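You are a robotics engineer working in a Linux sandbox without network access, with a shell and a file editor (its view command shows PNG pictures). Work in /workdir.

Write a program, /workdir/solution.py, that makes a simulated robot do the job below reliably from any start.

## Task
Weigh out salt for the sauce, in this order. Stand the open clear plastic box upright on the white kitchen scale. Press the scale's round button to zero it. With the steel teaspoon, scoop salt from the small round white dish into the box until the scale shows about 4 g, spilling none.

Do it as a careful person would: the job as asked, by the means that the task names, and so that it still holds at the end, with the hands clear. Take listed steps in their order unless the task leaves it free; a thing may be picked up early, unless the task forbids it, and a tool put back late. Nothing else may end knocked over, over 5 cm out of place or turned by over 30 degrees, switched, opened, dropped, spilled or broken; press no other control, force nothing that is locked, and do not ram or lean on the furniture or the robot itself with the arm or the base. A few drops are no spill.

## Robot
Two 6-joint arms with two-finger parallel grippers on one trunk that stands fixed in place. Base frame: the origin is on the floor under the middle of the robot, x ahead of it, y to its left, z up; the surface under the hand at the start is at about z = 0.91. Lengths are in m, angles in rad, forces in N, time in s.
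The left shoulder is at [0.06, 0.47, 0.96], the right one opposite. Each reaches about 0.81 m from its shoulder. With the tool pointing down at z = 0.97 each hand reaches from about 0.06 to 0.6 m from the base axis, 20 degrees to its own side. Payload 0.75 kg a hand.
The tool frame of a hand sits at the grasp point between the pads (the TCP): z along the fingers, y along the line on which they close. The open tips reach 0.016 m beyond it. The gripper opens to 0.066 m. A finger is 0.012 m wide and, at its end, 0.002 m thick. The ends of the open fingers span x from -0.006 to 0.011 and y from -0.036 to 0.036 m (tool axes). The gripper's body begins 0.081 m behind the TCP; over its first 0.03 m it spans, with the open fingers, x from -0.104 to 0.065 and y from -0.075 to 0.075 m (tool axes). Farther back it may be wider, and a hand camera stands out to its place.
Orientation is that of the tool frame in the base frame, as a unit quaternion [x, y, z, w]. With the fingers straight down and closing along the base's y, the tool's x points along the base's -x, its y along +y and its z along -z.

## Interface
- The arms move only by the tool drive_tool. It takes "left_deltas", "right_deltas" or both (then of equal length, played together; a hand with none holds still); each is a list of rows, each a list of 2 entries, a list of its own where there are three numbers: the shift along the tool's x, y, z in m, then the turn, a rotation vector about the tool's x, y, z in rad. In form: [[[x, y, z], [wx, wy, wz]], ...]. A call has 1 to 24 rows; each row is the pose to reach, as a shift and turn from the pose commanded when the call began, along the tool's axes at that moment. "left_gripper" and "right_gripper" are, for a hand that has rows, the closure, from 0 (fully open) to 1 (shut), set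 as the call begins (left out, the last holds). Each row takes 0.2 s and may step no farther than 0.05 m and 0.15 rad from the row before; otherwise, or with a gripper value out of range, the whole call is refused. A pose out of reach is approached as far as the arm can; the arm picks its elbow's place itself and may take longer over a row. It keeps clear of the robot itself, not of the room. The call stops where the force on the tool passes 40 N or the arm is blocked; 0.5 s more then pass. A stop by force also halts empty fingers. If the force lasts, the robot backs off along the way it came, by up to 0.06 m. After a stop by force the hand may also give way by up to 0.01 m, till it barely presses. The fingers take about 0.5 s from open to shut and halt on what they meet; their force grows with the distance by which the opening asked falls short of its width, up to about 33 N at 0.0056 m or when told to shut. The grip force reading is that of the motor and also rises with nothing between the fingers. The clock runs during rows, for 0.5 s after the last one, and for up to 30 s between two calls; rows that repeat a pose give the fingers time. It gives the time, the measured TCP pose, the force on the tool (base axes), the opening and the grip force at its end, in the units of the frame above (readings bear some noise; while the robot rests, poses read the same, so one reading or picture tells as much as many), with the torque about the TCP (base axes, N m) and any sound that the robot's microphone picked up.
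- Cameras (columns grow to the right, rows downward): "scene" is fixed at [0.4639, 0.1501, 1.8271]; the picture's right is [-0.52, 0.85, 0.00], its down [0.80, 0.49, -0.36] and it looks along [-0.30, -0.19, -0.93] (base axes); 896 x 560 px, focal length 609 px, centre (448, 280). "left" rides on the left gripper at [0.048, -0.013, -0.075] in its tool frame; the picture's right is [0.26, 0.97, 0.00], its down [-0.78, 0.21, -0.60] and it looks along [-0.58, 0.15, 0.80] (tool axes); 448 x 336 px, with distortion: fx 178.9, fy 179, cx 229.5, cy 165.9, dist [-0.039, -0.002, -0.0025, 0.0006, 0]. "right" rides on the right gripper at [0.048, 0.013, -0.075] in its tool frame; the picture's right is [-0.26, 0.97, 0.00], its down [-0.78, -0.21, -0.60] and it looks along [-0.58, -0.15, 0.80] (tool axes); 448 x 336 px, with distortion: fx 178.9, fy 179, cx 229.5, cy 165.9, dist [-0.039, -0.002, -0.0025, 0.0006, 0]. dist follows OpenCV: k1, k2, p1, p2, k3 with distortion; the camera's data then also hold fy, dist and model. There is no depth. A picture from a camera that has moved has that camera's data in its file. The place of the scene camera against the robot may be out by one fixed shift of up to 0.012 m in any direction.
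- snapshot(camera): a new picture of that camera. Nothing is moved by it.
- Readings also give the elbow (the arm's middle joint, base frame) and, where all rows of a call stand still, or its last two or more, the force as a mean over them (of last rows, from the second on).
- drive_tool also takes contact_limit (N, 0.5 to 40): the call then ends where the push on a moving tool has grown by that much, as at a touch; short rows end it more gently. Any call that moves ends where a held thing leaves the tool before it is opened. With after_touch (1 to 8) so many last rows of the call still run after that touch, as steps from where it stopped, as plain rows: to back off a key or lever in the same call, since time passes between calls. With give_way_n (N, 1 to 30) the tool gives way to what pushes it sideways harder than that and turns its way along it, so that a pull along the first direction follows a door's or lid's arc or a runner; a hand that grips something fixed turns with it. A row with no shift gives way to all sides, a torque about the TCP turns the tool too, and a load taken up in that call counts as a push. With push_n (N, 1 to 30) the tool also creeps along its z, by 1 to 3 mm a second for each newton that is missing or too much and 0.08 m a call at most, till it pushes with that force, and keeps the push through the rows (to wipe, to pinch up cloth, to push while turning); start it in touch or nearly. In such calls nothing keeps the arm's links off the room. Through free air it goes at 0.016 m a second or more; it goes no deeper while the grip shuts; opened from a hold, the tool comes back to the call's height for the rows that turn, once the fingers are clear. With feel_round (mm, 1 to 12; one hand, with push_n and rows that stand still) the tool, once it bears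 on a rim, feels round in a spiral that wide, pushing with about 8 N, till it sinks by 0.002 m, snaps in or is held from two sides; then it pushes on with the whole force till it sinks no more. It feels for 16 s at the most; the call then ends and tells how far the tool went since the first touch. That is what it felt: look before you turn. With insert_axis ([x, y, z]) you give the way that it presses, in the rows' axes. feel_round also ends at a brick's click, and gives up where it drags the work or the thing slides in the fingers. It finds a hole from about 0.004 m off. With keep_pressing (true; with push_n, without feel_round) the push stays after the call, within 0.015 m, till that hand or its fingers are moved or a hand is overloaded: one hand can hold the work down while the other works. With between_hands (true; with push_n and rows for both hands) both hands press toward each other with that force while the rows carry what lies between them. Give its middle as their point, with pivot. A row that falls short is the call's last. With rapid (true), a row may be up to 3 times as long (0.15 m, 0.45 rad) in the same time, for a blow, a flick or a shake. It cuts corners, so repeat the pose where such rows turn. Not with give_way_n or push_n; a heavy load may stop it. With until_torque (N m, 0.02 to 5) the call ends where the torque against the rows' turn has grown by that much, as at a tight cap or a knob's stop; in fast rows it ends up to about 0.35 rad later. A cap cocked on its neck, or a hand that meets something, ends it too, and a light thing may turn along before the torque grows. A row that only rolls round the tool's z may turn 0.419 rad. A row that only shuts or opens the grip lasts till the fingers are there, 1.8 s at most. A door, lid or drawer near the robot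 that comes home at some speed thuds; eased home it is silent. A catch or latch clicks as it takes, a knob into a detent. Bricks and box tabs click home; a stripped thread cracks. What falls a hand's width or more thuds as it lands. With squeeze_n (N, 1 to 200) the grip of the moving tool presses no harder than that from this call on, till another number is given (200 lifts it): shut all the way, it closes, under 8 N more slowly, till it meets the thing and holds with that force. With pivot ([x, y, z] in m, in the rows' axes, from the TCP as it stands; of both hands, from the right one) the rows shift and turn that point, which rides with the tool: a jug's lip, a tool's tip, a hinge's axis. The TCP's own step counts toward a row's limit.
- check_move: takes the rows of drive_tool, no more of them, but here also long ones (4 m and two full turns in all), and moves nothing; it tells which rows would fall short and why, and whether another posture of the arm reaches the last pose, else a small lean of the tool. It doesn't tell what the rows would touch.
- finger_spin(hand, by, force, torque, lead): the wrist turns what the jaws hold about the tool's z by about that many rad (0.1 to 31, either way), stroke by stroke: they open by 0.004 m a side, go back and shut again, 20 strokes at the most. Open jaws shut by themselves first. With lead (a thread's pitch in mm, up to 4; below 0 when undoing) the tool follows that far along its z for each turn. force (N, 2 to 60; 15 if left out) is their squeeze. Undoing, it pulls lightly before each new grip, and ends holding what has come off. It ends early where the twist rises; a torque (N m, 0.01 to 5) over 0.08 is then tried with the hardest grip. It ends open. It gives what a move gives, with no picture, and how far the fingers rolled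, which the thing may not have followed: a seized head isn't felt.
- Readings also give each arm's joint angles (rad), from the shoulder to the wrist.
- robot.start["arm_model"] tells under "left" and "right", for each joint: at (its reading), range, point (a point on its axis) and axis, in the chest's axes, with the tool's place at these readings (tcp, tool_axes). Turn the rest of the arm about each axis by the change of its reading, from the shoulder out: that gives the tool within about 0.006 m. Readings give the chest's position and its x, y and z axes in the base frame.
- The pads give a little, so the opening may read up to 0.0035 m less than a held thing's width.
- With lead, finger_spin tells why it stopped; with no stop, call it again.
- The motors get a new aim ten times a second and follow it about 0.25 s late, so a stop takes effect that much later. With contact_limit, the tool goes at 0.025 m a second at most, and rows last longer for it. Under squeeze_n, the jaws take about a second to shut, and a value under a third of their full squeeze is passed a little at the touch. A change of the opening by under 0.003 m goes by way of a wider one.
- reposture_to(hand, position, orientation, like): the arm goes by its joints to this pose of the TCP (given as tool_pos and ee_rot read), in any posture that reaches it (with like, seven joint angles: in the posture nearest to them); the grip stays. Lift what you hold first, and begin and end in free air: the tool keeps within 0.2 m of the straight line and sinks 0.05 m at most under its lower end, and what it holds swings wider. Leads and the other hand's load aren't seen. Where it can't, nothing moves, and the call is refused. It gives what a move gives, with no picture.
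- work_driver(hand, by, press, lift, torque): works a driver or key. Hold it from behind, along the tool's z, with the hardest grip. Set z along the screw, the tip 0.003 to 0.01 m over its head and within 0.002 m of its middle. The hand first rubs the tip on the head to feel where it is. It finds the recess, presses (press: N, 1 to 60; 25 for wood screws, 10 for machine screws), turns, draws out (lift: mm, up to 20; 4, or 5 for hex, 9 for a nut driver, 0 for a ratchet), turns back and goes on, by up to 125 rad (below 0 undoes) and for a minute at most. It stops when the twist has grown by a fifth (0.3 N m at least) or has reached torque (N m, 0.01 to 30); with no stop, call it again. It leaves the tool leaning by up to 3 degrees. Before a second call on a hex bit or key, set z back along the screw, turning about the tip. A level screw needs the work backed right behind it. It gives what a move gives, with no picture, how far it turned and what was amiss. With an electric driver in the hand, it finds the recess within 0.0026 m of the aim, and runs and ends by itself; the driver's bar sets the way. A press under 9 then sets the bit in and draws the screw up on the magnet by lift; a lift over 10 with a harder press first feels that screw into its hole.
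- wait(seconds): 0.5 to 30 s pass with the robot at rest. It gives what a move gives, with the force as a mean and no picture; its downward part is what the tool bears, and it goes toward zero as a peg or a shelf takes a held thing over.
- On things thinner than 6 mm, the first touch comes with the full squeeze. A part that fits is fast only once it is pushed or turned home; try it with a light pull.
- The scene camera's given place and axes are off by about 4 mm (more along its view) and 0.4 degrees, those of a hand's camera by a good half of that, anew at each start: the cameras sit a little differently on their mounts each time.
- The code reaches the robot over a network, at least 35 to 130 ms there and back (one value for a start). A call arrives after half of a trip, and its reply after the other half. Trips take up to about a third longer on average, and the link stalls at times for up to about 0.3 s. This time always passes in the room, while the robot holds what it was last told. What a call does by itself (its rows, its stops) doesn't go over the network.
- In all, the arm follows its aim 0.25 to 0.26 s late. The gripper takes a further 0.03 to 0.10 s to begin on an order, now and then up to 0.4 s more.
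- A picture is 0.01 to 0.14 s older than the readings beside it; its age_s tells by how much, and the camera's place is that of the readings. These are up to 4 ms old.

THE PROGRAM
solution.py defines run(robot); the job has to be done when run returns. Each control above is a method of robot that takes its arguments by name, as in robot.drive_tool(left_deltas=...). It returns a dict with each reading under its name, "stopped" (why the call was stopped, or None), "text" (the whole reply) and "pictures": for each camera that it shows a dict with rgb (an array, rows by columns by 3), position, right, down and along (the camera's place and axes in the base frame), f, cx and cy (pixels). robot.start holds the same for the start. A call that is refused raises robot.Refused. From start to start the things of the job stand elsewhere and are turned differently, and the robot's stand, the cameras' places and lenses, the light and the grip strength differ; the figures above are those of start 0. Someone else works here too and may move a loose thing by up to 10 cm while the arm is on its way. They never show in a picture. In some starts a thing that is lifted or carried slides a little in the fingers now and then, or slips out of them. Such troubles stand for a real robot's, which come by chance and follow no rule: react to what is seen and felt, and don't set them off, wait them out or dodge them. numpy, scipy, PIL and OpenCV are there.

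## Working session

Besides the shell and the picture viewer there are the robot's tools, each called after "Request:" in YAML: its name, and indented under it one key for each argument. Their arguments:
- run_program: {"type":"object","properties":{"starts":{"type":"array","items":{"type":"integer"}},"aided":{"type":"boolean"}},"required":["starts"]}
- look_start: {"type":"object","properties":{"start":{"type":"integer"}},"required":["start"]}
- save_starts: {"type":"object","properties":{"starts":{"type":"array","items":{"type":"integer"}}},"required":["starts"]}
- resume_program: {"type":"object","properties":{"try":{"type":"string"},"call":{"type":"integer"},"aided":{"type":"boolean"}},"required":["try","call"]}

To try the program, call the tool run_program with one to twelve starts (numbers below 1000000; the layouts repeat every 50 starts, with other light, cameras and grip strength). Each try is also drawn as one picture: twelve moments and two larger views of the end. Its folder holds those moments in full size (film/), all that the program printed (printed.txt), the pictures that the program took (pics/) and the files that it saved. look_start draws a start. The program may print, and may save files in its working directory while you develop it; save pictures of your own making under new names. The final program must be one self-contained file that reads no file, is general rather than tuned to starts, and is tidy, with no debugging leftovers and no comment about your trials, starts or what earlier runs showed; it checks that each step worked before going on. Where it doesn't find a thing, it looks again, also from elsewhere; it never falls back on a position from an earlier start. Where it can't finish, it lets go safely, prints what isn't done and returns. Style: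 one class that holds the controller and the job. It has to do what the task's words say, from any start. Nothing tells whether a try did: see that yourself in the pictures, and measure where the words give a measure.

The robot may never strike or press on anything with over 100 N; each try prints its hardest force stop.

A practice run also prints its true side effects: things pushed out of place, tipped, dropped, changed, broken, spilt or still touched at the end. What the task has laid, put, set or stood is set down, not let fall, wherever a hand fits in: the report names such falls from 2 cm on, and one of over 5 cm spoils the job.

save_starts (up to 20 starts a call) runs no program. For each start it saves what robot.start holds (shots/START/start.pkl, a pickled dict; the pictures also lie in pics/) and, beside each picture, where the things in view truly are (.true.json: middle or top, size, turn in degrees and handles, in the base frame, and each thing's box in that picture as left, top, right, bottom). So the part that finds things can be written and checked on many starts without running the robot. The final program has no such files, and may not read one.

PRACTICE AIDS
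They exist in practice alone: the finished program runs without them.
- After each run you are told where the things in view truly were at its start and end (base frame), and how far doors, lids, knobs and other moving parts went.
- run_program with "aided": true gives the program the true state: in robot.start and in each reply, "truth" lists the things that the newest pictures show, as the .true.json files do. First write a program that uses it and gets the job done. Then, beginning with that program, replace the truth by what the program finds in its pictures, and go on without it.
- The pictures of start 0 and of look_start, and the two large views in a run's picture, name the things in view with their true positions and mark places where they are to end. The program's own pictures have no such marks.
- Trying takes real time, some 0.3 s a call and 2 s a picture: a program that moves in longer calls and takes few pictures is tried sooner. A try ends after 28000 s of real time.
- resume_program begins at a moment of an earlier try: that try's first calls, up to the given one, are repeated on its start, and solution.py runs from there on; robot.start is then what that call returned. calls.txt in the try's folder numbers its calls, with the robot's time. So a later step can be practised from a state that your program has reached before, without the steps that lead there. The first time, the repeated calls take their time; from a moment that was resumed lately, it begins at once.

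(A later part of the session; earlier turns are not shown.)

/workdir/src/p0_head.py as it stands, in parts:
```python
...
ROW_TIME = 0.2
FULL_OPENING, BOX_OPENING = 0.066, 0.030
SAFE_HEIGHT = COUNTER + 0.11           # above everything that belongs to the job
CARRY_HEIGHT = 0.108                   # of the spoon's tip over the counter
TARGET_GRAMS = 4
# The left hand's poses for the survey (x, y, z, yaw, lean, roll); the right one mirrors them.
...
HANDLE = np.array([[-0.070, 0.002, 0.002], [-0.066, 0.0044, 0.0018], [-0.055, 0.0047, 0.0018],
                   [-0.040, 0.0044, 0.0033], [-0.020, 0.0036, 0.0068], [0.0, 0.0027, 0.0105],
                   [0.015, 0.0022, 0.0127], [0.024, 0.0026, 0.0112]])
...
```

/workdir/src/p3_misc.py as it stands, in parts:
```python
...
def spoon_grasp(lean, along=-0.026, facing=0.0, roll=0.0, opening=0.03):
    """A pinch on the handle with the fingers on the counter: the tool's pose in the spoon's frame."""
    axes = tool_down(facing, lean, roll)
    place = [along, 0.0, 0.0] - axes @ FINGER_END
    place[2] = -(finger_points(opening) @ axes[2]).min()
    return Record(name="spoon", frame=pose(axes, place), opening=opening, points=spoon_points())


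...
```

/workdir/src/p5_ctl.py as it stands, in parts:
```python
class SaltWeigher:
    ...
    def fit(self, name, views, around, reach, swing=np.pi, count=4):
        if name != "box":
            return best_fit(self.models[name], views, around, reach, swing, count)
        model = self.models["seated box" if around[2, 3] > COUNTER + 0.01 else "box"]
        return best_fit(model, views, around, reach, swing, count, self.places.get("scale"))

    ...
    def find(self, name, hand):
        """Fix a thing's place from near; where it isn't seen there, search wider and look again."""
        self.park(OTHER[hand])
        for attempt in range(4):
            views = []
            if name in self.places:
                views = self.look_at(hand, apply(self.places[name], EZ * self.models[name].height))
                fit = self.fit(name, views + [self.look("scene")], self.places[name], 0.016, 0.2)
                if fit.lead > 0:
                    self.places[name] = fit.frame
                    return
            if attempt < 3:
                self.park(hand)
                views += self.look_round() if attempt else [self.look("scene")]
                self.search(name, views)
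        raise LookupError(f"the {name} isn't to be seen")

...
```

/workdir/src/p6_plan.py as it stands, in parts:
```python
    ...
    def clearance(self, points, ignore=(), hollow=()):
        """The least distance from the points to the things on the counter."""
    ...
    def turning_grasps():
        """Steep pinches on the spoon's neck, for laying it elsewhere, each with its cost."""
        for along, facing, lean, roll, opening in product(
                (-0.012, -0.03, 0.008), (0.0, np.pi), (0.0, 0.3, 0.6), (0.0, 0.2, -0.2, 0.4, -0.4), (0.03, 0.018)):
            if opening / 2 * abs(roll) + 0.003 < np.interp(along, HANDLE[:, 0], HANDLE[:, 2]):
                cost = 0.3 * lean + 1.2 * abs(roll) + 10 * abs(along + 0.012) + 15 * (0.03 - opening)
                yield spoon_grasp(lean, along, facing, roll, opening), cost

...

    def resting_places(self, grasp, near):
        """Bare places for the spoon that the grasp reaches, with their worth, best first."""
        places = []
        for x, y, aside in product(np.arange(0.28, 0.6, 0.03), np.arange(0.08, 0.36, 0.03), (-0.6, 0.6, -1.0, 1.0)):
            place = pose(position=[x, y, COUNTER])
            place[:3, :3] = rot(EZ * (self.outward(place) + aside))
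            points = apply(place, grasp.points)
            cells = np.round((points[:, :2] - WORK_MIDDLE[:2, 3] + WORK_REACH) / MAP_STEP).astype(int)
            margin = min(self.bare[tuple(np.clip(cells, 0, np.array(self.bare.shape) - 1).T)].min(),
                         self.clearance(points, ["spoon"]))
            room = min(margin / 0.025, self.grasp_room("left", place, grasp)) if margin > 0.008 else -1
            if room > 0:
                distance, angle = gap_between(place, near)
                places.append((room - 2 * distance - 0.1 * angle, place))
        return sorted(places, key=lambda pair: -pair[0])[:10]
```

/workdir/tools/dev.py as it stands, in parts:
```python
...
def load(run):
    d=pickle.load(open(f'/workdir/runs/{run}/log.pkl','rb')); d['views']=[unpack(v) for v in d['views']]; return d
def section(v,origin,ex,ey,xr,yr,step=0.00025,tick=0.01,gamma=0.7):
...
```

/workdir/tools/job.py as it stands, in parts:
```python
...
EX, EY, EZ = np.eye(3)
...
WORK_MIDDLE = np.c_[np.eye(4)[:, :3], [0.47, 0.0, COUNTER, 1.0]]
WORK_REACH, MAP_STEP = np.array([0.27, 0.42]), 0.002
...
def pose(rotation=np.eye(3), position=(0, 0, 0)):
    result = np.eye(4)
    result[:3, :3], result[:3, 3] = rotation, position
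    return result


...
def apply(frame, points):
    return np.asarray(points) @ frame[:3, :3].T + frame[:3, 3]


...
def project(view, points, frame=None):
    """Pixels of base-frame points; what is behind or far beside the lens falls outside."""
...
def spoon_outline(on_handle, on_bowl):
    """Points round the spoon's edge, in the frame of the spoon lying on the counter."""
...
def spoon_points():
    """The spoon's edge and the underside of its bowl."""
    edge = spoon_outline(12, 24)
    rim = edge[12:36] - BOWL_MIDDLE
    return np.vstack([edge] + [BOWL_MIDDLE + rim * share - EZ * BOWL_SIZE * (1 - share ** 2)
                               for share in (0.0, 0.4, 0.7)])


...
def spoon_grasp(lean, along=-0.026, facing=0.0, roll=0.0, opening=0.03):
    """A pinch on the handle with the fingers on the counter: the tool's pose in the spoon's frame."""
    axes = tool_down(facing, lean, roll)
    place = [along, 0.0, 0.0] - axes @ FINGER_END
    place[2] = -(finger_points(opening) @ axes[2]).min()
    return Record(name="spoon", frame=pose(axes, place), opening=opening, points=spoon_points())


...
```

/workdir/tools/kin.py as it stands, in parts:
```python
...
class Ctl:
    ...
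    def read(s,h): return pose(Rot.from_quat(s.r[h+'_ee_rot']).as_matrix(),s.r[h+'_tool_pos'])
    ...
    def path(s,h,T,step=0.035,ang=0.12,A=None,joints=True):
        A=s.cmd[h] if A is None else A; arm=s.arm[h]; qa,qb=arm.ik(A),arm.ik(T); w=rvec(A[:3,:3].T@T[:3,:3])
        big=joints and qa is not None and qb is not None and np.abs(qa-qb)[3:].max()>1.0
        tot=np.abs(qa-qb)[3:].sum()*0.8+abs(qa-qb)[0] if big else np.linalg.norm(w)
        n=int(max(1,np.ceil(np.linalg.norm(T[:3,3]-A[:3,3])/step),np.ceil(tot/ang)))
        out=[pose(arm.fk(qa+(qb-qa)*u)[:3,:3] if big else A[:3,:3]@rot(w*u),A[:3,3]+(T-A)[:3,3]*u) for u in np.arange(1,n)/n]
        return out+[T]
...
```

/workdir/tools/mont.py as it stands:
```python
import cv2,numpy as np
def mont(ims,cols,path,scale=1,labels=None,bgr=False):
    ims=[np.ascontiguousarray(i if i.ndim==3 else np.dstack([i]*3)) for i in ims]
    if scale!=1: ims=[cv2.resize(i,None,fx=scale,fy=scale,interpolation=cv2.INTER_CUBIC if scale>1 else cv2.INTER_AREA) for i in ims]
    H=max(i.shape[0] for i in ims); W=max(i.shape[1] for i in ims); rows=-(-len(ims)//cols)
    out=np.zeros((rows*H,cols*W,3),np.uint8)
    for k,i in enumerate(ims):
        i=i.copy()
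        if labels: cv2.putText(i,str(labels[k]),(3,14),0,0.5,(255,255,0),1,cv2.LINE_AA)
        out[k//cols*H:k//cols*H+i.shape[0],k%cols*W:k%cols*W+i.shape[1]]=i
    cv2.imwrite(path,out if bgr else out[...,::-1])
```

```bash
cd /workdir && ls runs; ls runs/013_start3 | head -40; cat solution.py; cat tools/t14.py; cat tools/show.py; cat tools/build.sh; grep -n "" runs/013_start3/notes.txt | sed -n 1,200p | grep -E "fetch_spoon|take|hold|spoon" | cut -c1-200 | head -50
```

```text
003_start0
004_start1
004_start4
004_start9
005_start9
006_start9
007_start34
008_start34
009_start34
010_start34
011_start50
011_start52
011_start53
011_start56
011_start58
011_start62
011_start66
011_start68
011_start70
011_start73
011_start76
011_start79
012_start0
012_start1
012_start3
012_start6
013_start0
013_start1
013_start3
013_start6
calls.txt
ck_121_fetch_spoon.pkl
ck_150_add_salt.pkl
ck_159_fetch_spoon.pkl
ck_253_return_spoon.pkl
ck_33_move_box.pkl
ck_75_press_button.pkl
ck_88_add_salt.pkl
ck_96_fetch_spoon.pkl
film
film.png
log.pkl
notes.txt
pics
printed.txt
solution.py
import sys; sys.path.insert(0,'/workdir/tools')
from dev import *
def run(robot):
    j=Job(robot)
    try: j.run()
    finally: j.save()
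import sys; sys.path.insert(0,'/workdir/tools')
from dev import *
np.set_printoptions(linewidth=200,precision=1,suppress=True)
for run in sys.argv[1:]:
    V=load(run)['views']; S=best_fit(make_models()['scale'],V[:13],tp(V[12],'kitchen scale')@pose(rot(EZ*np.pi/2)),.02,.1,1).frame; off=S[:3,3]-tp(V[12],'kitchen scale')[:3,3]
    print(run,off*1000); last=None
    for k,v in enumerate(V):
        t=v.truth.get('teaspoon')
        if not t or t==last or not .001<v.gaps['left']<.01: continue
        last=t; T=v.tools['left']; best=None
        for lean in (40,45,49):
            F=T@inv(spoon_grasp(np.radians(lean)).frame); c=apply(inv(F),np.array(t['centre'])+off)-[0,0,.007]; tl=np.degrees(np.arccos(F[2,2]))
            print('  ' if lean!=40 else '%3d %-9s g%.1f tilt %3d'%(k,v.tag,v.gaps['left']*1000,t['tilt']),'| %d: c'%lean,c*1000,'tilt %.0f dyaw %.0f'%(tl,np.degrees(wrap(np.radians(t['yaw'])-heading(F)))),end='')
        print()
import sys; sys.path.insert(0,'/workdir/tools')
from dev import *
from mont import *
d=load(sys.argv[1]); V=d['views']
sel=eval(sys.argv[2]) if len(sys.argv)>2 else range(len(V))
cols=int(sys.argv[3]) if len(sys.argv)>3 else 4
sc=float(sys.argv[4]) if len(sys.argv)>4 else 1
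def g(v):
    im=(255*(v.rgb/255)**0.7).astype(np.uint8)
    return cv2.resize(im,(448,280),interpolation=cv2.INTER_AREA) if v.camera=='scene' else im
sel=[i for i in sel if i<len(V)]
mont([g(V[i]) for i in sel],cols,'/workdir/tmp/a.png',sc,labels=[f'{i} {V[i].camera} {V[i].tag}' for i in sel]); print(len(V))
#!/bin/bash
cd /workdir; cat src/p*.py > tools/job.py
6:  33    96s     fit spoon 0.42 score 0.69 seen 1.00 [0.6224 0.2358 0.91  ] 76 ([0.619, 0.24, 0.917], 76.0, 0)
12:  43   120s take right view 19
16:  57   145s   hold gap 0.0026 f 28 F [-4.1, -1.0, 0.2]
17:  58   147s   hold gap 0.0024 f 28 F [-1.0, 0.3, -3.8]
18:  59   151s   hold gap 0.0024 f 28 F [15.2, 13.0, 5.0]
45:  96   207s fetch_spoon view 36
46:  96   207s find spoon view 36
47: 101   216s     fit spoon 0.016 score 0.85 seen 1.00 [0.6226 0.2354 0.91  ] 76 ([0.619, 0.24, 0.917], 76.0, 0)
48: 101   216s take left view 39
49: 109   232s     fit spoon 0.008 score 0.67 seen 0.75 [0.6225 0.2366 0.91  ] 76 ([0.619, 0.24, 0.917], 76.0, 0)
50: 109   232s     fit spoon 0.1 score 0.44 seen 1.00 [0.5913 0.1481 0.91  ] 125 ([0.619, 0.24, 0.917], 76.0, 0)
51: 109   232s   unmoved spoon True view 41
52: 115   241s   hold gap 0.0020 f 28 F [-7.1, 3.8, 0.4]
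53: 116   243s   hold gap 0.0020 f 28 F [10.1, -3.9, 1.7]
54: 116   243s lay_spoon view 41
55: 117   247s   hold gap 0.0020 f 28 F [11.6, -5.0, 1.9]
57: 121   254s fetch_spoon view 41
58: 121   254s find spoon view 41
59: 126   262s     fit spoon 0.016 score 0.91 seen 1.00 [0.5522 0.2343 0.91  ] 27 ([0.549, 0.237, 0.917], 29.0, 18)
60: 126   262s take left view 44
61: 133   271s     fit spoon 0.008 score 0.85 seen 1.00 [0.5528 0.2349 0.91  ] 26 ([0.549, 0.237, 0.917], 29.0, 18)
62: 133   271s     fit spoon 0.1 score 0.85 seen 1.00 [0.5528 0.2349 0.91  ] 26 ([0.549, 0.237, 0.917], 29.0, 18)
63: 133   271s   unmoved spoon True view 46
64: 136   277s   hold gap 0.0067 f 28 F [-2.5, 2.4, 0.1]
65: 137   279s   hold gap 0.0067 f 28 F [-7.4, 7.2, -4.6]
70: 148   301s   hold gap 0.0014 f 28 F [0.3, 0.1, -1.8]
71: 148   301s SETBACK  s.say('  hold',st(s,h)); super().check_hold(h) |                                                                                   ~~~~~~~~~~~~~~~~~~^^^ |   File "/workdir/tool
81: 159   325s fetch_spoon view 55
82: 159   325s find spoon view 55
83: 164   335s     fit spoon 0.016 score 0.14 seen 1.00 [0.5591 0.248  0.91  ] 19 ([0.499, 0.151, 0.96], -37.0, 157)
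84: 166   340s     fit spoon 0.42 score 0.54 seen 1.00 [ 0.7374 -0.115   0.91  ] 97 ([0.499, 0.15, 0.96], -37.0, 157)
85: 171   349s     fit spoon 0.016 score 0.14 seen 1.00 [0.5589 0.2481 0.91  ] 20 ([0.499, 0.15, 0.96], -37.0, 157)
87: 207   433s     fit spoon 0.42 score 0.47 seen 1.00 [ 0.7355 -0.1007  0.91  ] -84 ([0.499, 0.15, 0.959], -36.0, 157)
88: 212   444s     fit spoon 0.016 score 0.15 seen 1.00 [0.5476 0.247  0.91  ] 17 ([0.499, 0.149, 0.959], -36.0, 157)
90: 248   527s     fit spoon 0.42 score 0.46 seen 1.00 [ 0.7357 -0.1002  0.91  ] -84 ([0.499, 0.149, 0.959], -36.0, 156)
91: 253   538s     fit spoon 0.016 score 0.12 seen 1.00 [0.5596 0.2483 0.91  ] 19 ([0.499, 0.148, 0.958], -35.0, 156)
92: 253   538s GAVE UP cent call last): |   File "/workdir/tools/job.py", line 1266, in fetch_spoon |     self.find("spoon", "left") |     ~~~~~~~~~^^^^^^^^^^^^^^^^^ |   File "/workdir/tools/dev.py", 
93: 253   538s GAVE UP cent call last): |   File "/workdir/tools/job.py", line 1266, in fetch_spoon |     self.find("spoon", "left") |     ~~~~~~~~~^^^^^^^^^^^^^^^^^ |   File "/workdir/tools/dev.py", 
94: 253   538s return_spoon view 102
96: 253   538s find spoon view 102
97: 258   547s     fit spoon 0.016 score 0.18 seen 1.00 [0.5513 0.2294 0.91  ] 30 ([0.499, 0.148, 0.958], -35.0, 156)
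98: 260   552s     fit spoon 0.42 score 0.54 seen 1.00 [ 0.7375 -0.1151  0.91  ] 97 ([0.499, 0.148, 0.958], -35.0, 156)
99: 261   552s     fit spoon 0.016 score 0.54 seen 1.00 [ 0.7374 -0.1151  0.91  ] 97 ([0.499, 0.148, 0.958], -35.0, 156)
101: 296   632s     fit spoon 0.42 score 0.45 seen 1.00 [ 0.7317 -0.0768  0.91  ] 97 ([0.499, 0.147, 0.958], -35.0, 157)
102: 297   632s     fit spoon 0.016 score 0.56 seen 1.00 [ 0.7374 -0.1153  0.91  ] 97 ([0.499, 0.147, 0.958], -35.0, 157)
104: 332   713s     fit spoon 0.42 score 0.44 seen 1.00 [ 0.7353 -0.101   0.91  ] -84 ([0.499, 0.147, 0.957], -34.0, 157)
105: 333   713s     fit spoon 0.016 score 0.54 seen 1.00 [ 0.7374 -0.1153  0.91  ] 97 ([0.499, 0.147, 0.957], -34.0, 157)
106: 333   713s GAVE UP ent call last): |   File "/workdir/tools/job.py", line 1359, in return_spoon |     self.find("spoon", "left") |     ~~~~~~~~~^^^^^^^^^^^^^^^^^ |   File "/workdir/tools/dev.py",
```

```bash
cd /workdir && cat > tools/gaps.py <<'E'
import sys; sys.path.insert(0,'/workdir/tools')
from dev import *
run=sys.argv[1]; a,b=int(sys.argv[2]),int(sys.argv[3])
L=pickle.load(open(f'/workdir/runs/{run}/log.pkl','rb'))['log']
for n,name,k,r in L:
    if a<=n<=b:
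        t=[x for x in r.get('truth') or [] if x['name']=='teaspoon']
        print(n,name[:5],k.get('camera',''),k.get('left_gripper',''),'t %.1f'%r['t'],'gap',r.get('left_finger_gap'),r.get('left_grasp_force'),'z %.3f'%r['left_tool_pos'][2],t and (t[0]['centre'],t[0].get('yaw'),t[0].get('tilt')) or '')
E
python3 tools/gaps.py 013_start3 108 149; grep -E "fetch_spoon|take left|hold|SETB" runs/013_start1/notes.txt | cut -c1-110 | head -20
```

```text
  51   136s   hold gap 0.0028 f 21 F [2.0, 1.3, 2.5]
  52   138s   hold gap 0.0029 f 21 F [-4.5, -5.3, -8.0]
  53   142s   hold gap 0.0026 f 21 F [-14.3, -22.6, -11.2]
  90   198s fetch_spoon view 36
  95   207s take left view 39
 101   217s SETBACK  1277, in fetch_spoon |     self.take("left", grasp) |     ~~~~~~~~~^^^^^^^^^^^^^^^ |   Fi
 102   220s fetch_spoon view 41
 108   230s take left view 44
 116   244s   hold gap 0.0067 f 21 F [-9.4, 0.8, -0.2]
 117   246s   hold gap 0.0067 f 21 F [-7.9, 1.1, -4.0]
 128   268s   hold gap 0.0063 f 21 F [-2.4, 0.8, -0.3]
 130   274s   hold gap 0.0016 f 21 F [-2.5, 0.7, -4.3]
 161   331s   hold gap 0.0016 f 21 F [0.6, 2.7, 1.3]
 163   337s   hold gap 0.0016 f 21 F [-6.1, 3.8, -4.9]
 202   392s   hold gap 0.0016 f 21 F [-0.8, -2.1, 2.2]
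 204   399s   hold gap 0.0016 f 21 F [3.3, -1.8, -0.6]
 241   451s   hold gap 0.0016 f 21 F [-2.7, 2.2, 1.2]
 243   457s   hold gap 0.0016 f 21 F [-0.4, 1.1, -3.1]
 282   512s   hold gap 0.0016 f 21 F [2.4, 0.8, 4.9]
 284   518s   hold gap 0.0016 f 21 F [4.6, -2.2, 0.6]Traceback (most recent call last):
  File "/workdir/tools/gaps.py", line 8, in <module>
    print(n,name[:5],k.get('camera',''),k.get('left_gripper',''),'t %.1f'%r['t'],'gap',r.get('left_finger_gap'),r.get('left_grasp_force'),'z %.3f'%r['left_tool_pos'][2],t and (t[0]['centre'],t[0].get('yaw'),t[0].get('tilt')) or '')
                                                                          ~^^^^^
KeyError: 't'
```

```bash
cd /workdir && cat > tools/gaps.py <<'E'
import sys; sys.path.insert(0,'/workdir/tools')
from dev import *
run=sys.argv[1]; a,b=int(sys.argv[2]),int(sys.argv[3])
L=pickle.load(open(f'/workdir/runs/{run}/log.pkl','rb'))['log']
last=None
for n,name,k,r in L:
    if a<=n<=b:
        t=[x for x in r.get('truth') or [] if x['name']=='teaspoon']
        t=t and (t[0]['centre'],t[0].get('yaw'),t[0].get('tilt')) or ''
        if 't' in r: print(n,name[:5],k.get('left_gripper',''),'t %.1f'%r['t'],'gap',r.get('left_finger_gap'),r.get('left_grasp_force'),'z %.3f'%r['left_tool_pos'][2],t if t!=last else '')
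        elif t!=last: print(n,k.get('camera'),t)
        last=t
E
python3 tools/gaps.py 013_start3 112 149;  python3 tools/gaps.py 013_start1 113 132
```

```text
112 drive  t 236.6 gap 0.0177 0.0 z 0.927 ([0.619, 0.24, 0.917], 76.0, 0)
113 drive  t 237.8 gap 0.0177 0.1 z 0.928 
114 drive  t 239.0 gap 0.0177 0.4 z 0.927 
115 drive 1.0 t 241.0 gap 0.002 28.1 z 0.927 ([0.614, 0.24, 0.921], 88.0, 68)
116 drive  t 243.0 gap 0.002 28.3 z 0.975 ([0.614, 0.24, 0.968], 88.0, 69)
117 drive  t 247.2 gap 0.002 27.6 z 0.970 ([0.547, 0.238, 0.958], 21.0, 69)
118 drive  t 248.6 gap 0.002 28.7 z 0.946 ([0.549, 0.237, 0.934], 21.0, 68)
119 drive  t 250.4 gap 0.002 27.7 z 0.932 ([0.547, 0.237, 0.921], 21.0, 69)
120 drive 0.7272727272727273 t 252.2 gap 0.0179 0.1 z 0.932 ([0.547, 0.241, 0.917], 29.0, 12)
121 drive  t 254.3 gap 0.0179 0.0 z 0.994 ([0.549, 0.237, 0.917], 29.0, 18)
122 drive 0.0 t 257.3 gap 0.0663 0.1 z 1.040 
124 drive 0.0 t 261.8 gap 0.0663 0.1 z 1.030 
127 drive 0.696969696969697 t 266.3 gap 0.0203 0.0 z 0.983 
128 drive  t 267.7 gap 0.0203 0.1 z 0.952 
129 drive  t 268.9 gap 0.0203 0.0 z 0.951 
130 drive  t 270.1 gap 0.0203 0.0 z 0.950 
131 drive  t 271.3 gap 0.0203 0.0 z 0.949 
134 drive  t 273.6 gap 0.0203 0.1 z 0.929 
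135 drive  t 275.0 gap 0.0203 0.1 z 0.924 
136 drive 1.0 t 277.1 gap 0.0067 28.1 z 0.924 ([0.549, 0.237, 0.917], 30.0, 15)
137 drive  t 279.1 gap 0.0067 28.2 z 0.973 ([0.548, 0.237, 0.967], 30.0, 15)
138 drive  t 284.6 gap 0.0014 28.4 z 1.085 ([0.485, 0.175, 1.059], -44.0, 95)
139 drive  t 286.0 gap 0.0014 28.2 z 1.053 ([0.485, 0.175, 1.028], -44.0, 95)
141 drive  t 288.1 gap 0.0014 28.2 z 1.028 ([0.485, 0.172, 0.996], -43.0, 97)
144 scene ([0.485, 0.172, 0.997], -43.0, 97)
145 drive  t 291.1 gap 0.0014 28.0 z 1.020 ([0.488, 0.169, 0.986], -42.0, 98)
146 drive  t 292.3 gap 0.0014 27.9 z 1.015 ([0.488, 0.167, 0.981], -42.0, 98)
147 drive  t 296.9 gap 0.0014 28.1 z 0.976 ([0.495, 0.153, 0.964], -45.0, 91)
148 drive  t 301.3 gap 0.0014 28.4 z 0.978 ([0.489, 0.162, 0.964], -45.0, 92)
149 drive 0.696969696969697 t 302.7 gap 0.0205 0.1 z 0.978 ([0.499, 0.155, 0.962], -38.0, 148)
113 scene ([0.46, 0.264, 0.918], -143.0, 13)
114 drive  t 241.2 gap 0.03 0.2 z 0.945 
115 drive  t 242.6 gap 0.03 0.2 z 0.941 
116 drive 1.0 t 244.5 gap 0.0067 21.0 z 0.941 ([0.461, 0.263, 0.918], -145.0, 12)
117 drive  t 246.5 gap 0.0067 20.7 z 0.986 ([0.461, 0.262, 0.963], -144.0, 13)
118 drive  t 252.0 gap 0.0067 20.7 z 1.065 ([0.258, 0.204, 1.038], -77.0, 19)
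119 drive  t 253.2 gap 0.0067 20.9 z 1.064 ([0.257, 0.204, 1.037], -77.0, 21)
121 drive  t 255.3 gap 0.0067 21.5 z 1.036 ([0.259, 0.2, 1.006], -77.0, 32)
125 drive  t 257.9 gap 0.0067 20.9 z 1.021 ([0.261, 0.196, 0.988], -78.0, 43)
126 drive  t 259.1 gap 0.0064 20.7 z 1.019 ([0.262, 0.195, 0.986], -78.0, 43)
127 drive  t 263.6 gap 0.0064 20.8 z 0.992 ([0.264, 0.182, 0.972], -78.0, 18)
128 drive  t 268.0 gap 0.0063 20.9 z 0.992 ([0.26, 0.191, 0.972], -78.0, 18)
129 drive  t 273.6 gap 0.0016 21.2 z 1.032 ([0.401, 0.039, 1.007], -90.0, 86)
130 drive  t 274.4 gap 0.0016 21.4 z 1.032 ([0.4, 0.039, 1.007], -90.0, 86)
132 drive  t 276.6 gap 0.0016 21.2 z 1.035 ([0.402, 0.04, 1.005], -90.0, 88)
```

```bash
cd /workdir && cat > tmp/v1.py <<'E'
import sys; sys.path.insert(0,'/workdir/tools')
from dev import *
from mont import *
ims=[];lab=[]
for run in ['013_start0','013_start6','013_start1','013_start3']:
    V=load(run)['views']; k=[i for i,v in enumerate(V) if v.camera=='left' and v.tag=='scoop'][:3]
    if run=='013_start0': k=[i for i,v in enumerate(V) if v.camera=='left' and v.tag=='scoop'][::2][:3]
    k=(k+k)[:3]
    for i in k:
        v=V[i]; im=(255*(v.rgb/255)**0.6).astype(np.uint8).copy()
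        g=spoon_grasp(np.radians(45)); P=apply(v.tools['left']@inv(g.frame),spoon_outline(30,30))
        im=cv2.resize(im,None,fx=2,fy=2,interpolation=cv2.INTER_CUBIC)
        for p in project(v,P): cv2.circle(im,(int(p[0]*2+.5),int(p[1]*2+.5)),1,(255,0,0),-1)
        ims.append(im[200:672,200:700]); lab.append(f'{run} {i} g{v.gaps["left"]}')
mont(ims,3,'/workdir/tmp/a.png',1,labels=lab)
E
python3 tmp/v1.py
```

```text
(no output)
```

View /workdir/tmp/a.png

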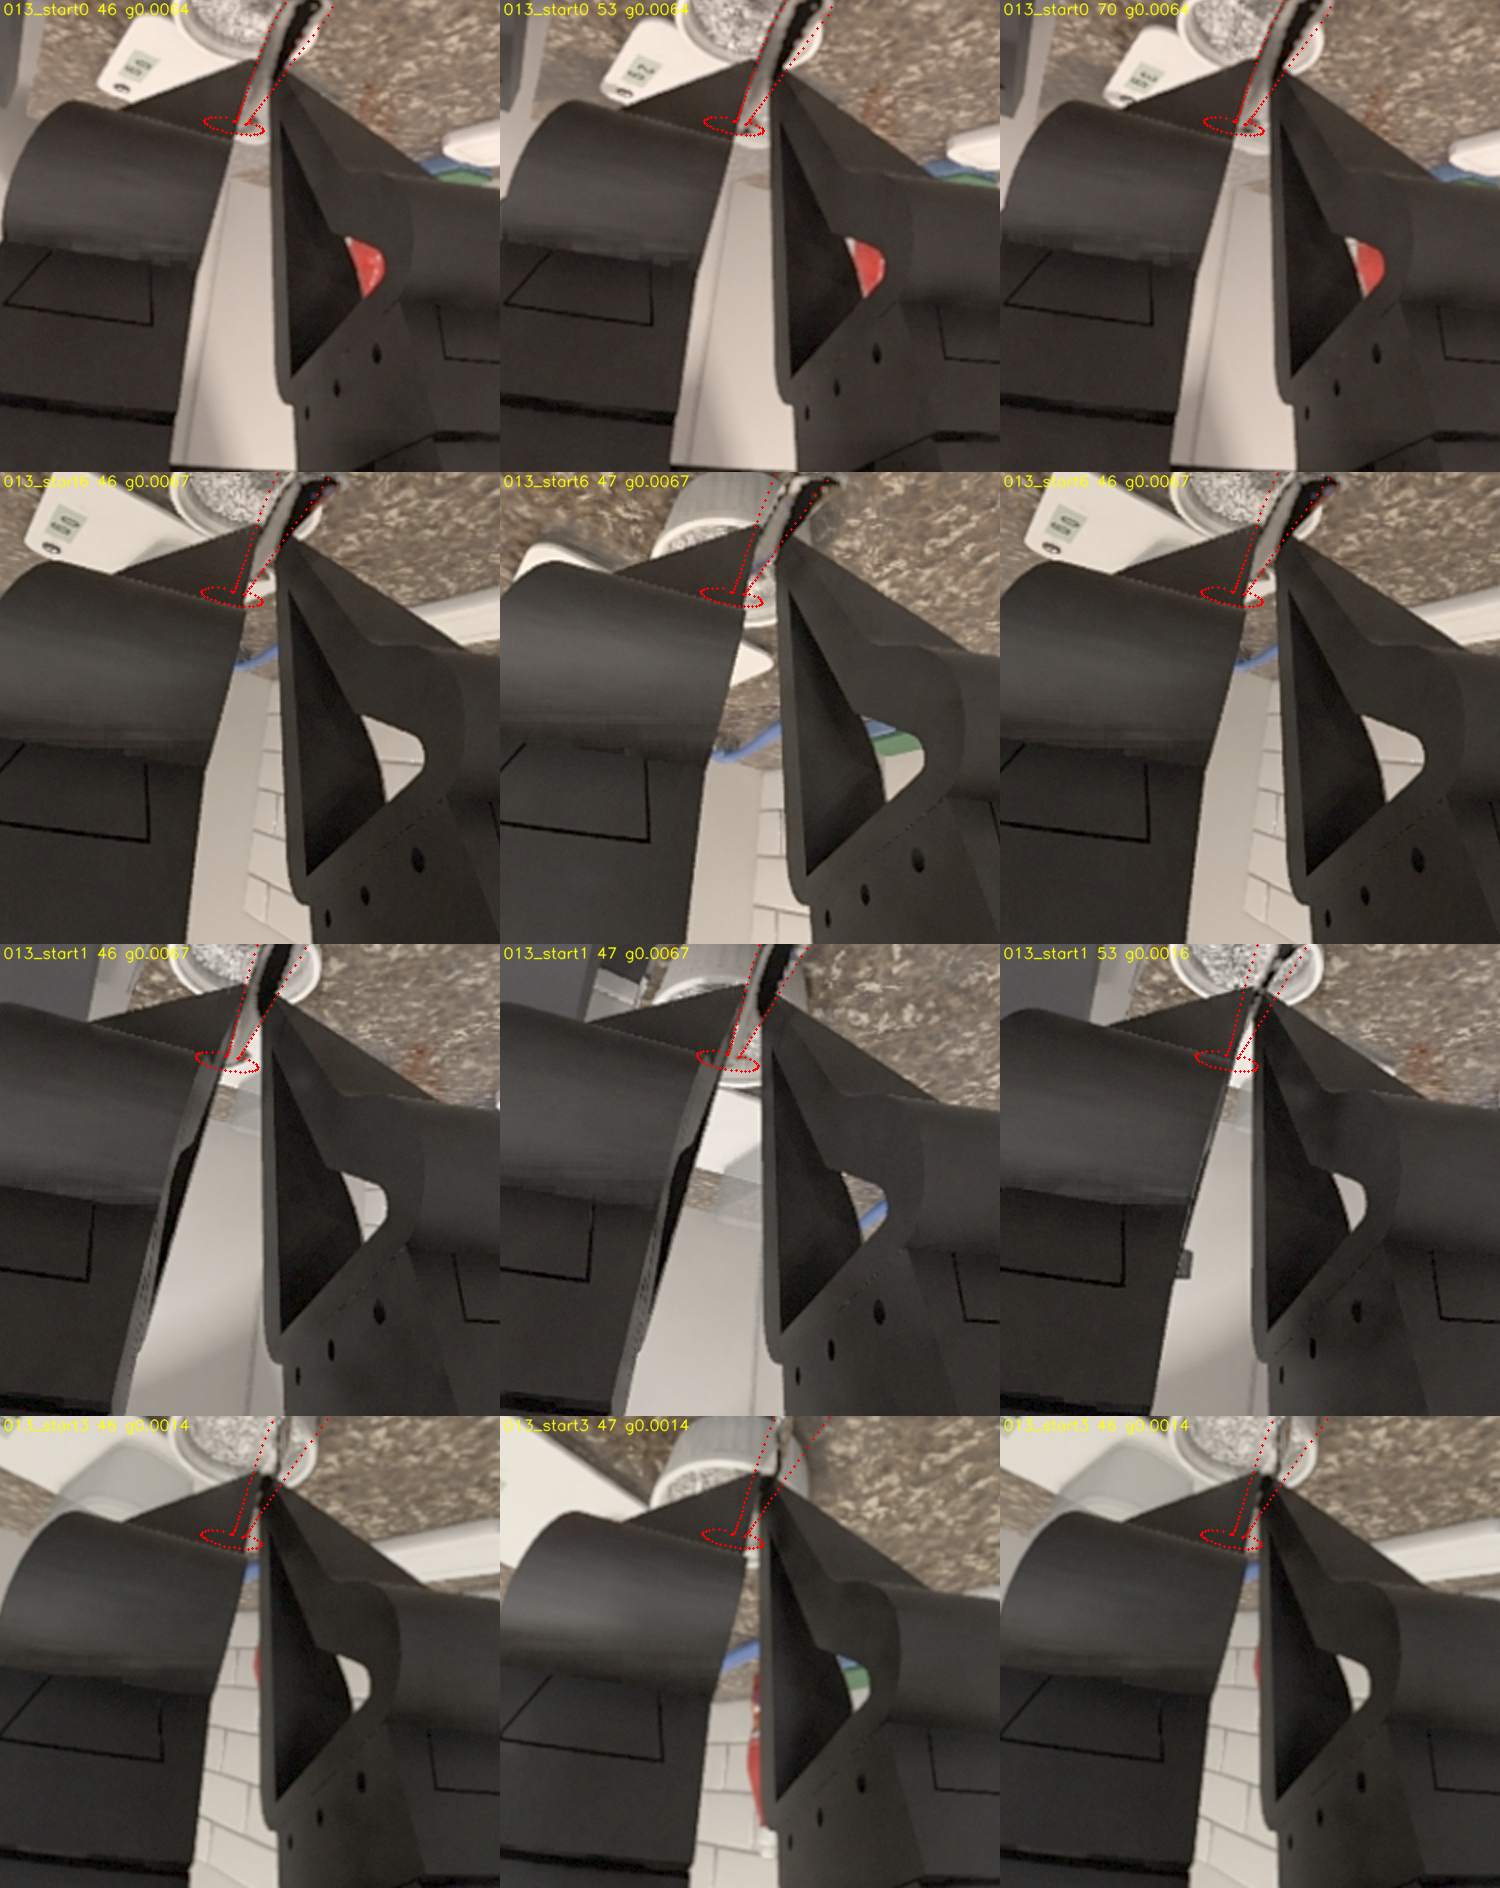

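```bash
cd /workdir && cat > tmp/v1.py <<'E'
import sys; sys.path.insert(0,'/workdir/tools')
from dev import *
from mont import *
ims=[];lab=[]
for run in ['013_start0','013_start6','013_start1','010_start34']:
    V=load(run)['views']; k=[i for i,v in enumerate(V) if v.camera=='left' and .004<v.gaps['left']<.008]
    print(run,k)
    k=(k*4)[:4] if len(k)<5 else [k[0],k[1],k[-2],k[-1]]
    for i in k:
        v=V[i]; im=(255*(v.rgb/255)**0.6).astype(np.uint8).copy()
        g=spoon_grasp(np.radians(45)); P=apply(v.tools['left']@inv(g.frame),spoon_outline(30,30))
        im=cv2.resize(im,None,fx=3,fy=3,interpolation=cv2.INTER_CUBIC)
        for p in project(v,P): cv2.circle(im,(int(p[0]*3+1),int(p[1]*3+1)),1,(255,0,0),-1)
        ims.append(im[180:520,600:920]); lab.append(f'{run} {i} g{v.gaps["left"]}')
mont(ims,4,'/workdir/tmp/a.png',1,labels=lab)
E
python3 tmp/v1.py
```

```text
013_start0 [46, 47, 53, 54, 70, 71, 87, 88]
013_start6 [46, 47]
013_start1 [46, 47]
010_start34 []
```

View /workdir/tmp/a.png

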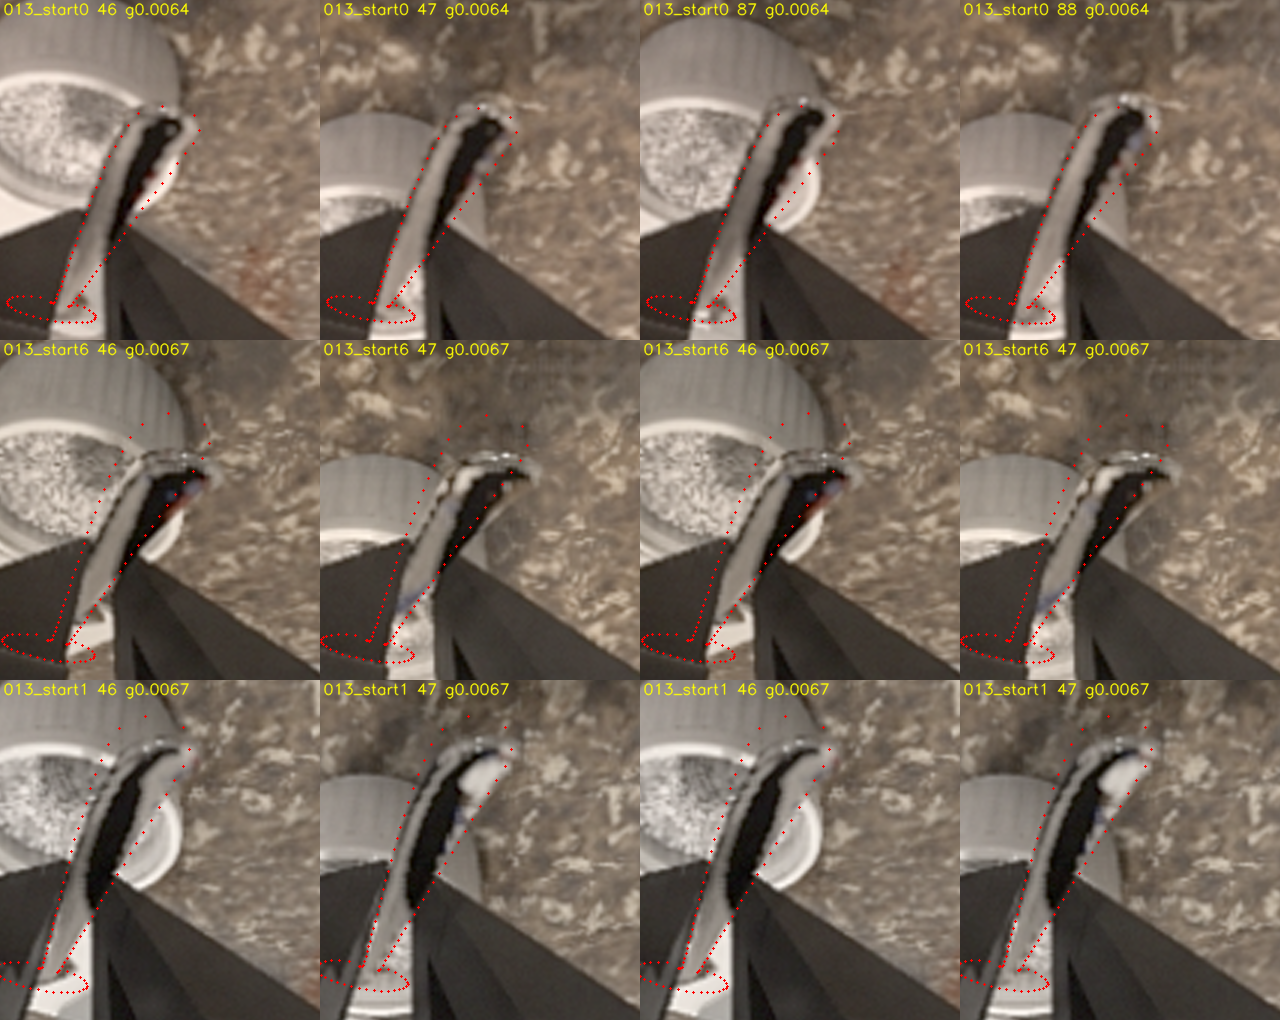

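```bash
cd /workdir && cat > tmp/v2.py <<'E'
import sys; sys.path.insert(0,'/workdir/tools')
from dev import *
from mont import *
V=load('013_start1')['views']; ims=[]
n,truth,d=pickle.load(open('/workdir/runs/013_start1/ck_90_fetch_spoon.pkl','rb'))
S=d['places']['spoon']
for i in (36,37,39):
    ims.append(section(V[i],S[:3,3]+EZ*0.003,S[:3,0],S[:3,1],(-.1,.1),(-.05,.05),0.0004))
b=d['bare']; im=np.dstack([np.uint8(np.clip(b/0.03,0,1)*255)]*3)
P=apply(S,spoon_points()); c=np.round((P[:,:2]-WORK_MIDDLE[:2,3]+WORK_REACH)/MAP_STEP).astype(int); im[c[:,0],c[:,1]]=(255,0,0)
ims.append(cv2.resize(im,(500,250)))
mont(ims,2,'/workdir/tmp/a.png',1)
E
python3 tmp/v2.py
```

```text
(no output)
```

View /workdir/tmp/a.png

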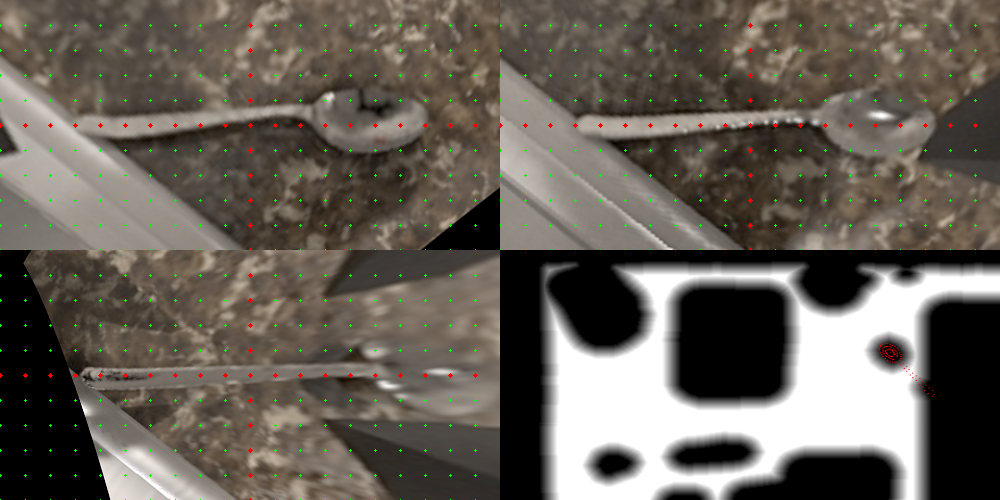

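```bash
cd /workdir && cp -r src tmp/src_013 && python3 - <<'E'
import re
def sub(f,a,b,n=1):
    s=open(f).read(); assert s.count(a)>=1,(f,a); open(f,'w').write(s.replace(a,b) if n==0 else s.replace(a,b,n))
sub('src/p0_head.py','FULL_OPENING, BOX_OPENING = 0.066, 0.030\n','''FULL_OPENING, BOX_OPENING = 0.066, 0.030
EMPTY_GAP = 0.0007                     # shut fingers that read less hold nothing
EDGEWISE_GAP = 0.004                   # a spoon that reads less has twisted onto its side
''')
sub('src/p3_misc.py','''    return Record(name="spoon", frame=pose(axes, place), opening=opening, points=spoon_points())''',
'''    return Record(name="spoon", frame=pose(axes, place), opening=opening, points=spoon_points(),
                  height=np.interp(along, HANDLE[:, 0], HANDLE[:, 2]))''')
sub('src/p5_ctl.py','''                if fit.lead > 0:
                    self.places[name] = fit.frame
                    return''','''                if views and fit.lead > 0:
                    self.places[name] = fit.frame
                    return''')
sub('src/p6_plan.py','''    def resting_places(self, grasp, near):''','''    def bare_round(self, points):
        """How far the bare counter reaches round these points, at the least."""
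        cells = np.round((points[:, :2] - WORK_MIDDLE[:2, 3] + WORK_REACH) / MAP_STEP).astype(int)
        return self.bare[tuple(np.clip(cells, 0, np.array(self.bare.shape) - 1).T)].min()

    def resting_places(self, grasp, near):''')
sub('src/p6_plan.py','''            cells = np.round((points[:, :2] - WORK_MIDDLE[:2, 3] + WORK_REACH) / MAP_STEP).astype(int)
            margin = min(self.bare[tuple(np.clip(cells, 0, np.array(self.bare.shape) - 1).T)].min(),
                         self.clearance(points, ["spoon"]))
''','''            margin = min(self.bare_round(points), self.clearance(points, ["spoon"]))
''')
sub('src/p6_plan.py','''(0.0, 0.2, -0.2, 0.4, -0.4), (0.03, 0.018)):
            if opening / 2 * abs(roll) + 0.003 < np.interp(along, HANDLE[:, 0], HANDLE[:, 2]):
                cost = 0.3 * lean + 1.2 * abs(roll)''','''(0.0, 0.1, -0.1, 0.2, -0.2, 0.4, -0.4), (0.03, 0.018)):
            if opening / 2 * abs(roll) + 0.003 < np.interp(along, HANDLE[:, 0], HANDLE[:, 2]):
                cost = 0.3 * lean + 5 * abs(roll)''')
E
cat tools/plans.py
```

```text
import sys,glob,time; sys.path.insert(0,'/workdir/tools')
from dev import *
Ls=pickle.load(open('/workdir/tmp/layouts.pkl','rb')); Ls=Ls if isinstance(Ls,dict) else dict(enumerate(Ls))
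class R: pass
def make(i,rng=None):
    r=R(); r.start=pickle.load(open(f'/workdir/shots/{i}/start.pkl','rb')); j=SaltWeigher(r); j.places={k:v.copy() for k,v in Ls[i].items()}
    if rng is not None:
        for a in j.arms.values(): a.errors[:6]=rng.normal(size=6)*[.015,.015,.015,.035,.035,.035]
    P=grid(WORK_MIDDLE,*WORK_REACH,MAP_STEP); L=P-j.places['scale'][:3,3]
    bare=(L[...,0]>-.165)&(L[...,0]<.22)&((L[...,1]<.335)|(L[...,0]<-.075))&(L[...,1]>-.31)
    for n in ('dish','spoon'): bare&=norm((P-apply(j.places[n],[.047*(n=='spoon'),0,0]))[...,:2],axis=-1)>(.05 if n=='dish' else .015)
    j.bare=cv2.distanceTransform(np.uint8(bare),cv2.DIST_L2,3)*MAP_STEP; return j
def desc(g):
    z=g.frame[:3,2]; e=apply(g.frame,FINGER_END); return 'al%.0f ln%.0f rl%.0f op%.0f'%(e[0]*1000,np.degrees(np.arcsin(z[0])),np.degrees(np.arcsin(z[1])),g.opening*1000)
if __name__=='__main__':
  rng=np.random.default_rng(int(sys.argv[1]))
  for i in Ls:
    j=make(i,rng); t=time.time(); out='%2d'%i
    try:
        g=j.plan_box(); w,seat=j.plan_seat(g,j.places['box']); out+=' w%.1f'%w; out+=' box %.1f'%j.grasp_room('right',j.places['box'],g); j.places['box']=seat
        G=j.dosing_grasps(); out+=' G%d'%(len(G)//2)
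        direct=[(min(r,.5)+w,g) for w,g in G for r in [j.grasp_room('left',j.places['spoon'],g)] if r>.1]
        g=best_of(direct or G,'no grasp')[0]; out+=' '+desc(g)
        if not direct:
            goal,t_=j.plan_turn(j.resting_places(g,j.places['spoon'])); out+=' TURN %s %.1f d%.2f a%.0f'%(desc(t_),j.grasp_room('left',j.places['spoon'],t_),*np.multiply(gap_between(goal,j.places['spoon']),[1,57]))
        F,steep=j.plan_scoop(g); P=j.plan_tipping('box',g); out+=' steep %d pour h%.2f p%.0f s%d room %.1f'%(steep,heading(P[0]),np.degrees(-np.arcsin(P[-1][2,0])),np.sign(P[-1][2,1]),j.spoon_room(P,g))
        gaps=[]
        for W in j.display_poses():
            B=arm_spheres(j.arms['right'],joints_for(j.arms['right'],W,0),.066); m=1
            for p in P[::3]+stroke_poses(F,.015,steep)[::9]+[tipped(F,.005,CARRY_HEIGHT,15)]:
                q=joints_for(j.arms['left'],p@g.frame,-.05)
                if q is None: m=-1; continue
                A=arm_spheres(j.arms['left'],q,.007); m=min(m,(norm(A[:,None,:3]-B[None,:,:3],axis=-1)-A[:,None,3]-B[None,:,3]).min())
            gaps.append('%.0f'%(m*1000))
        out+=' arms '+' '.join(gaps)
    except RuntimeError as e: out+=' !!! '+str(e)
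    print(out,'%.0fs'%(time.time()-t))
```

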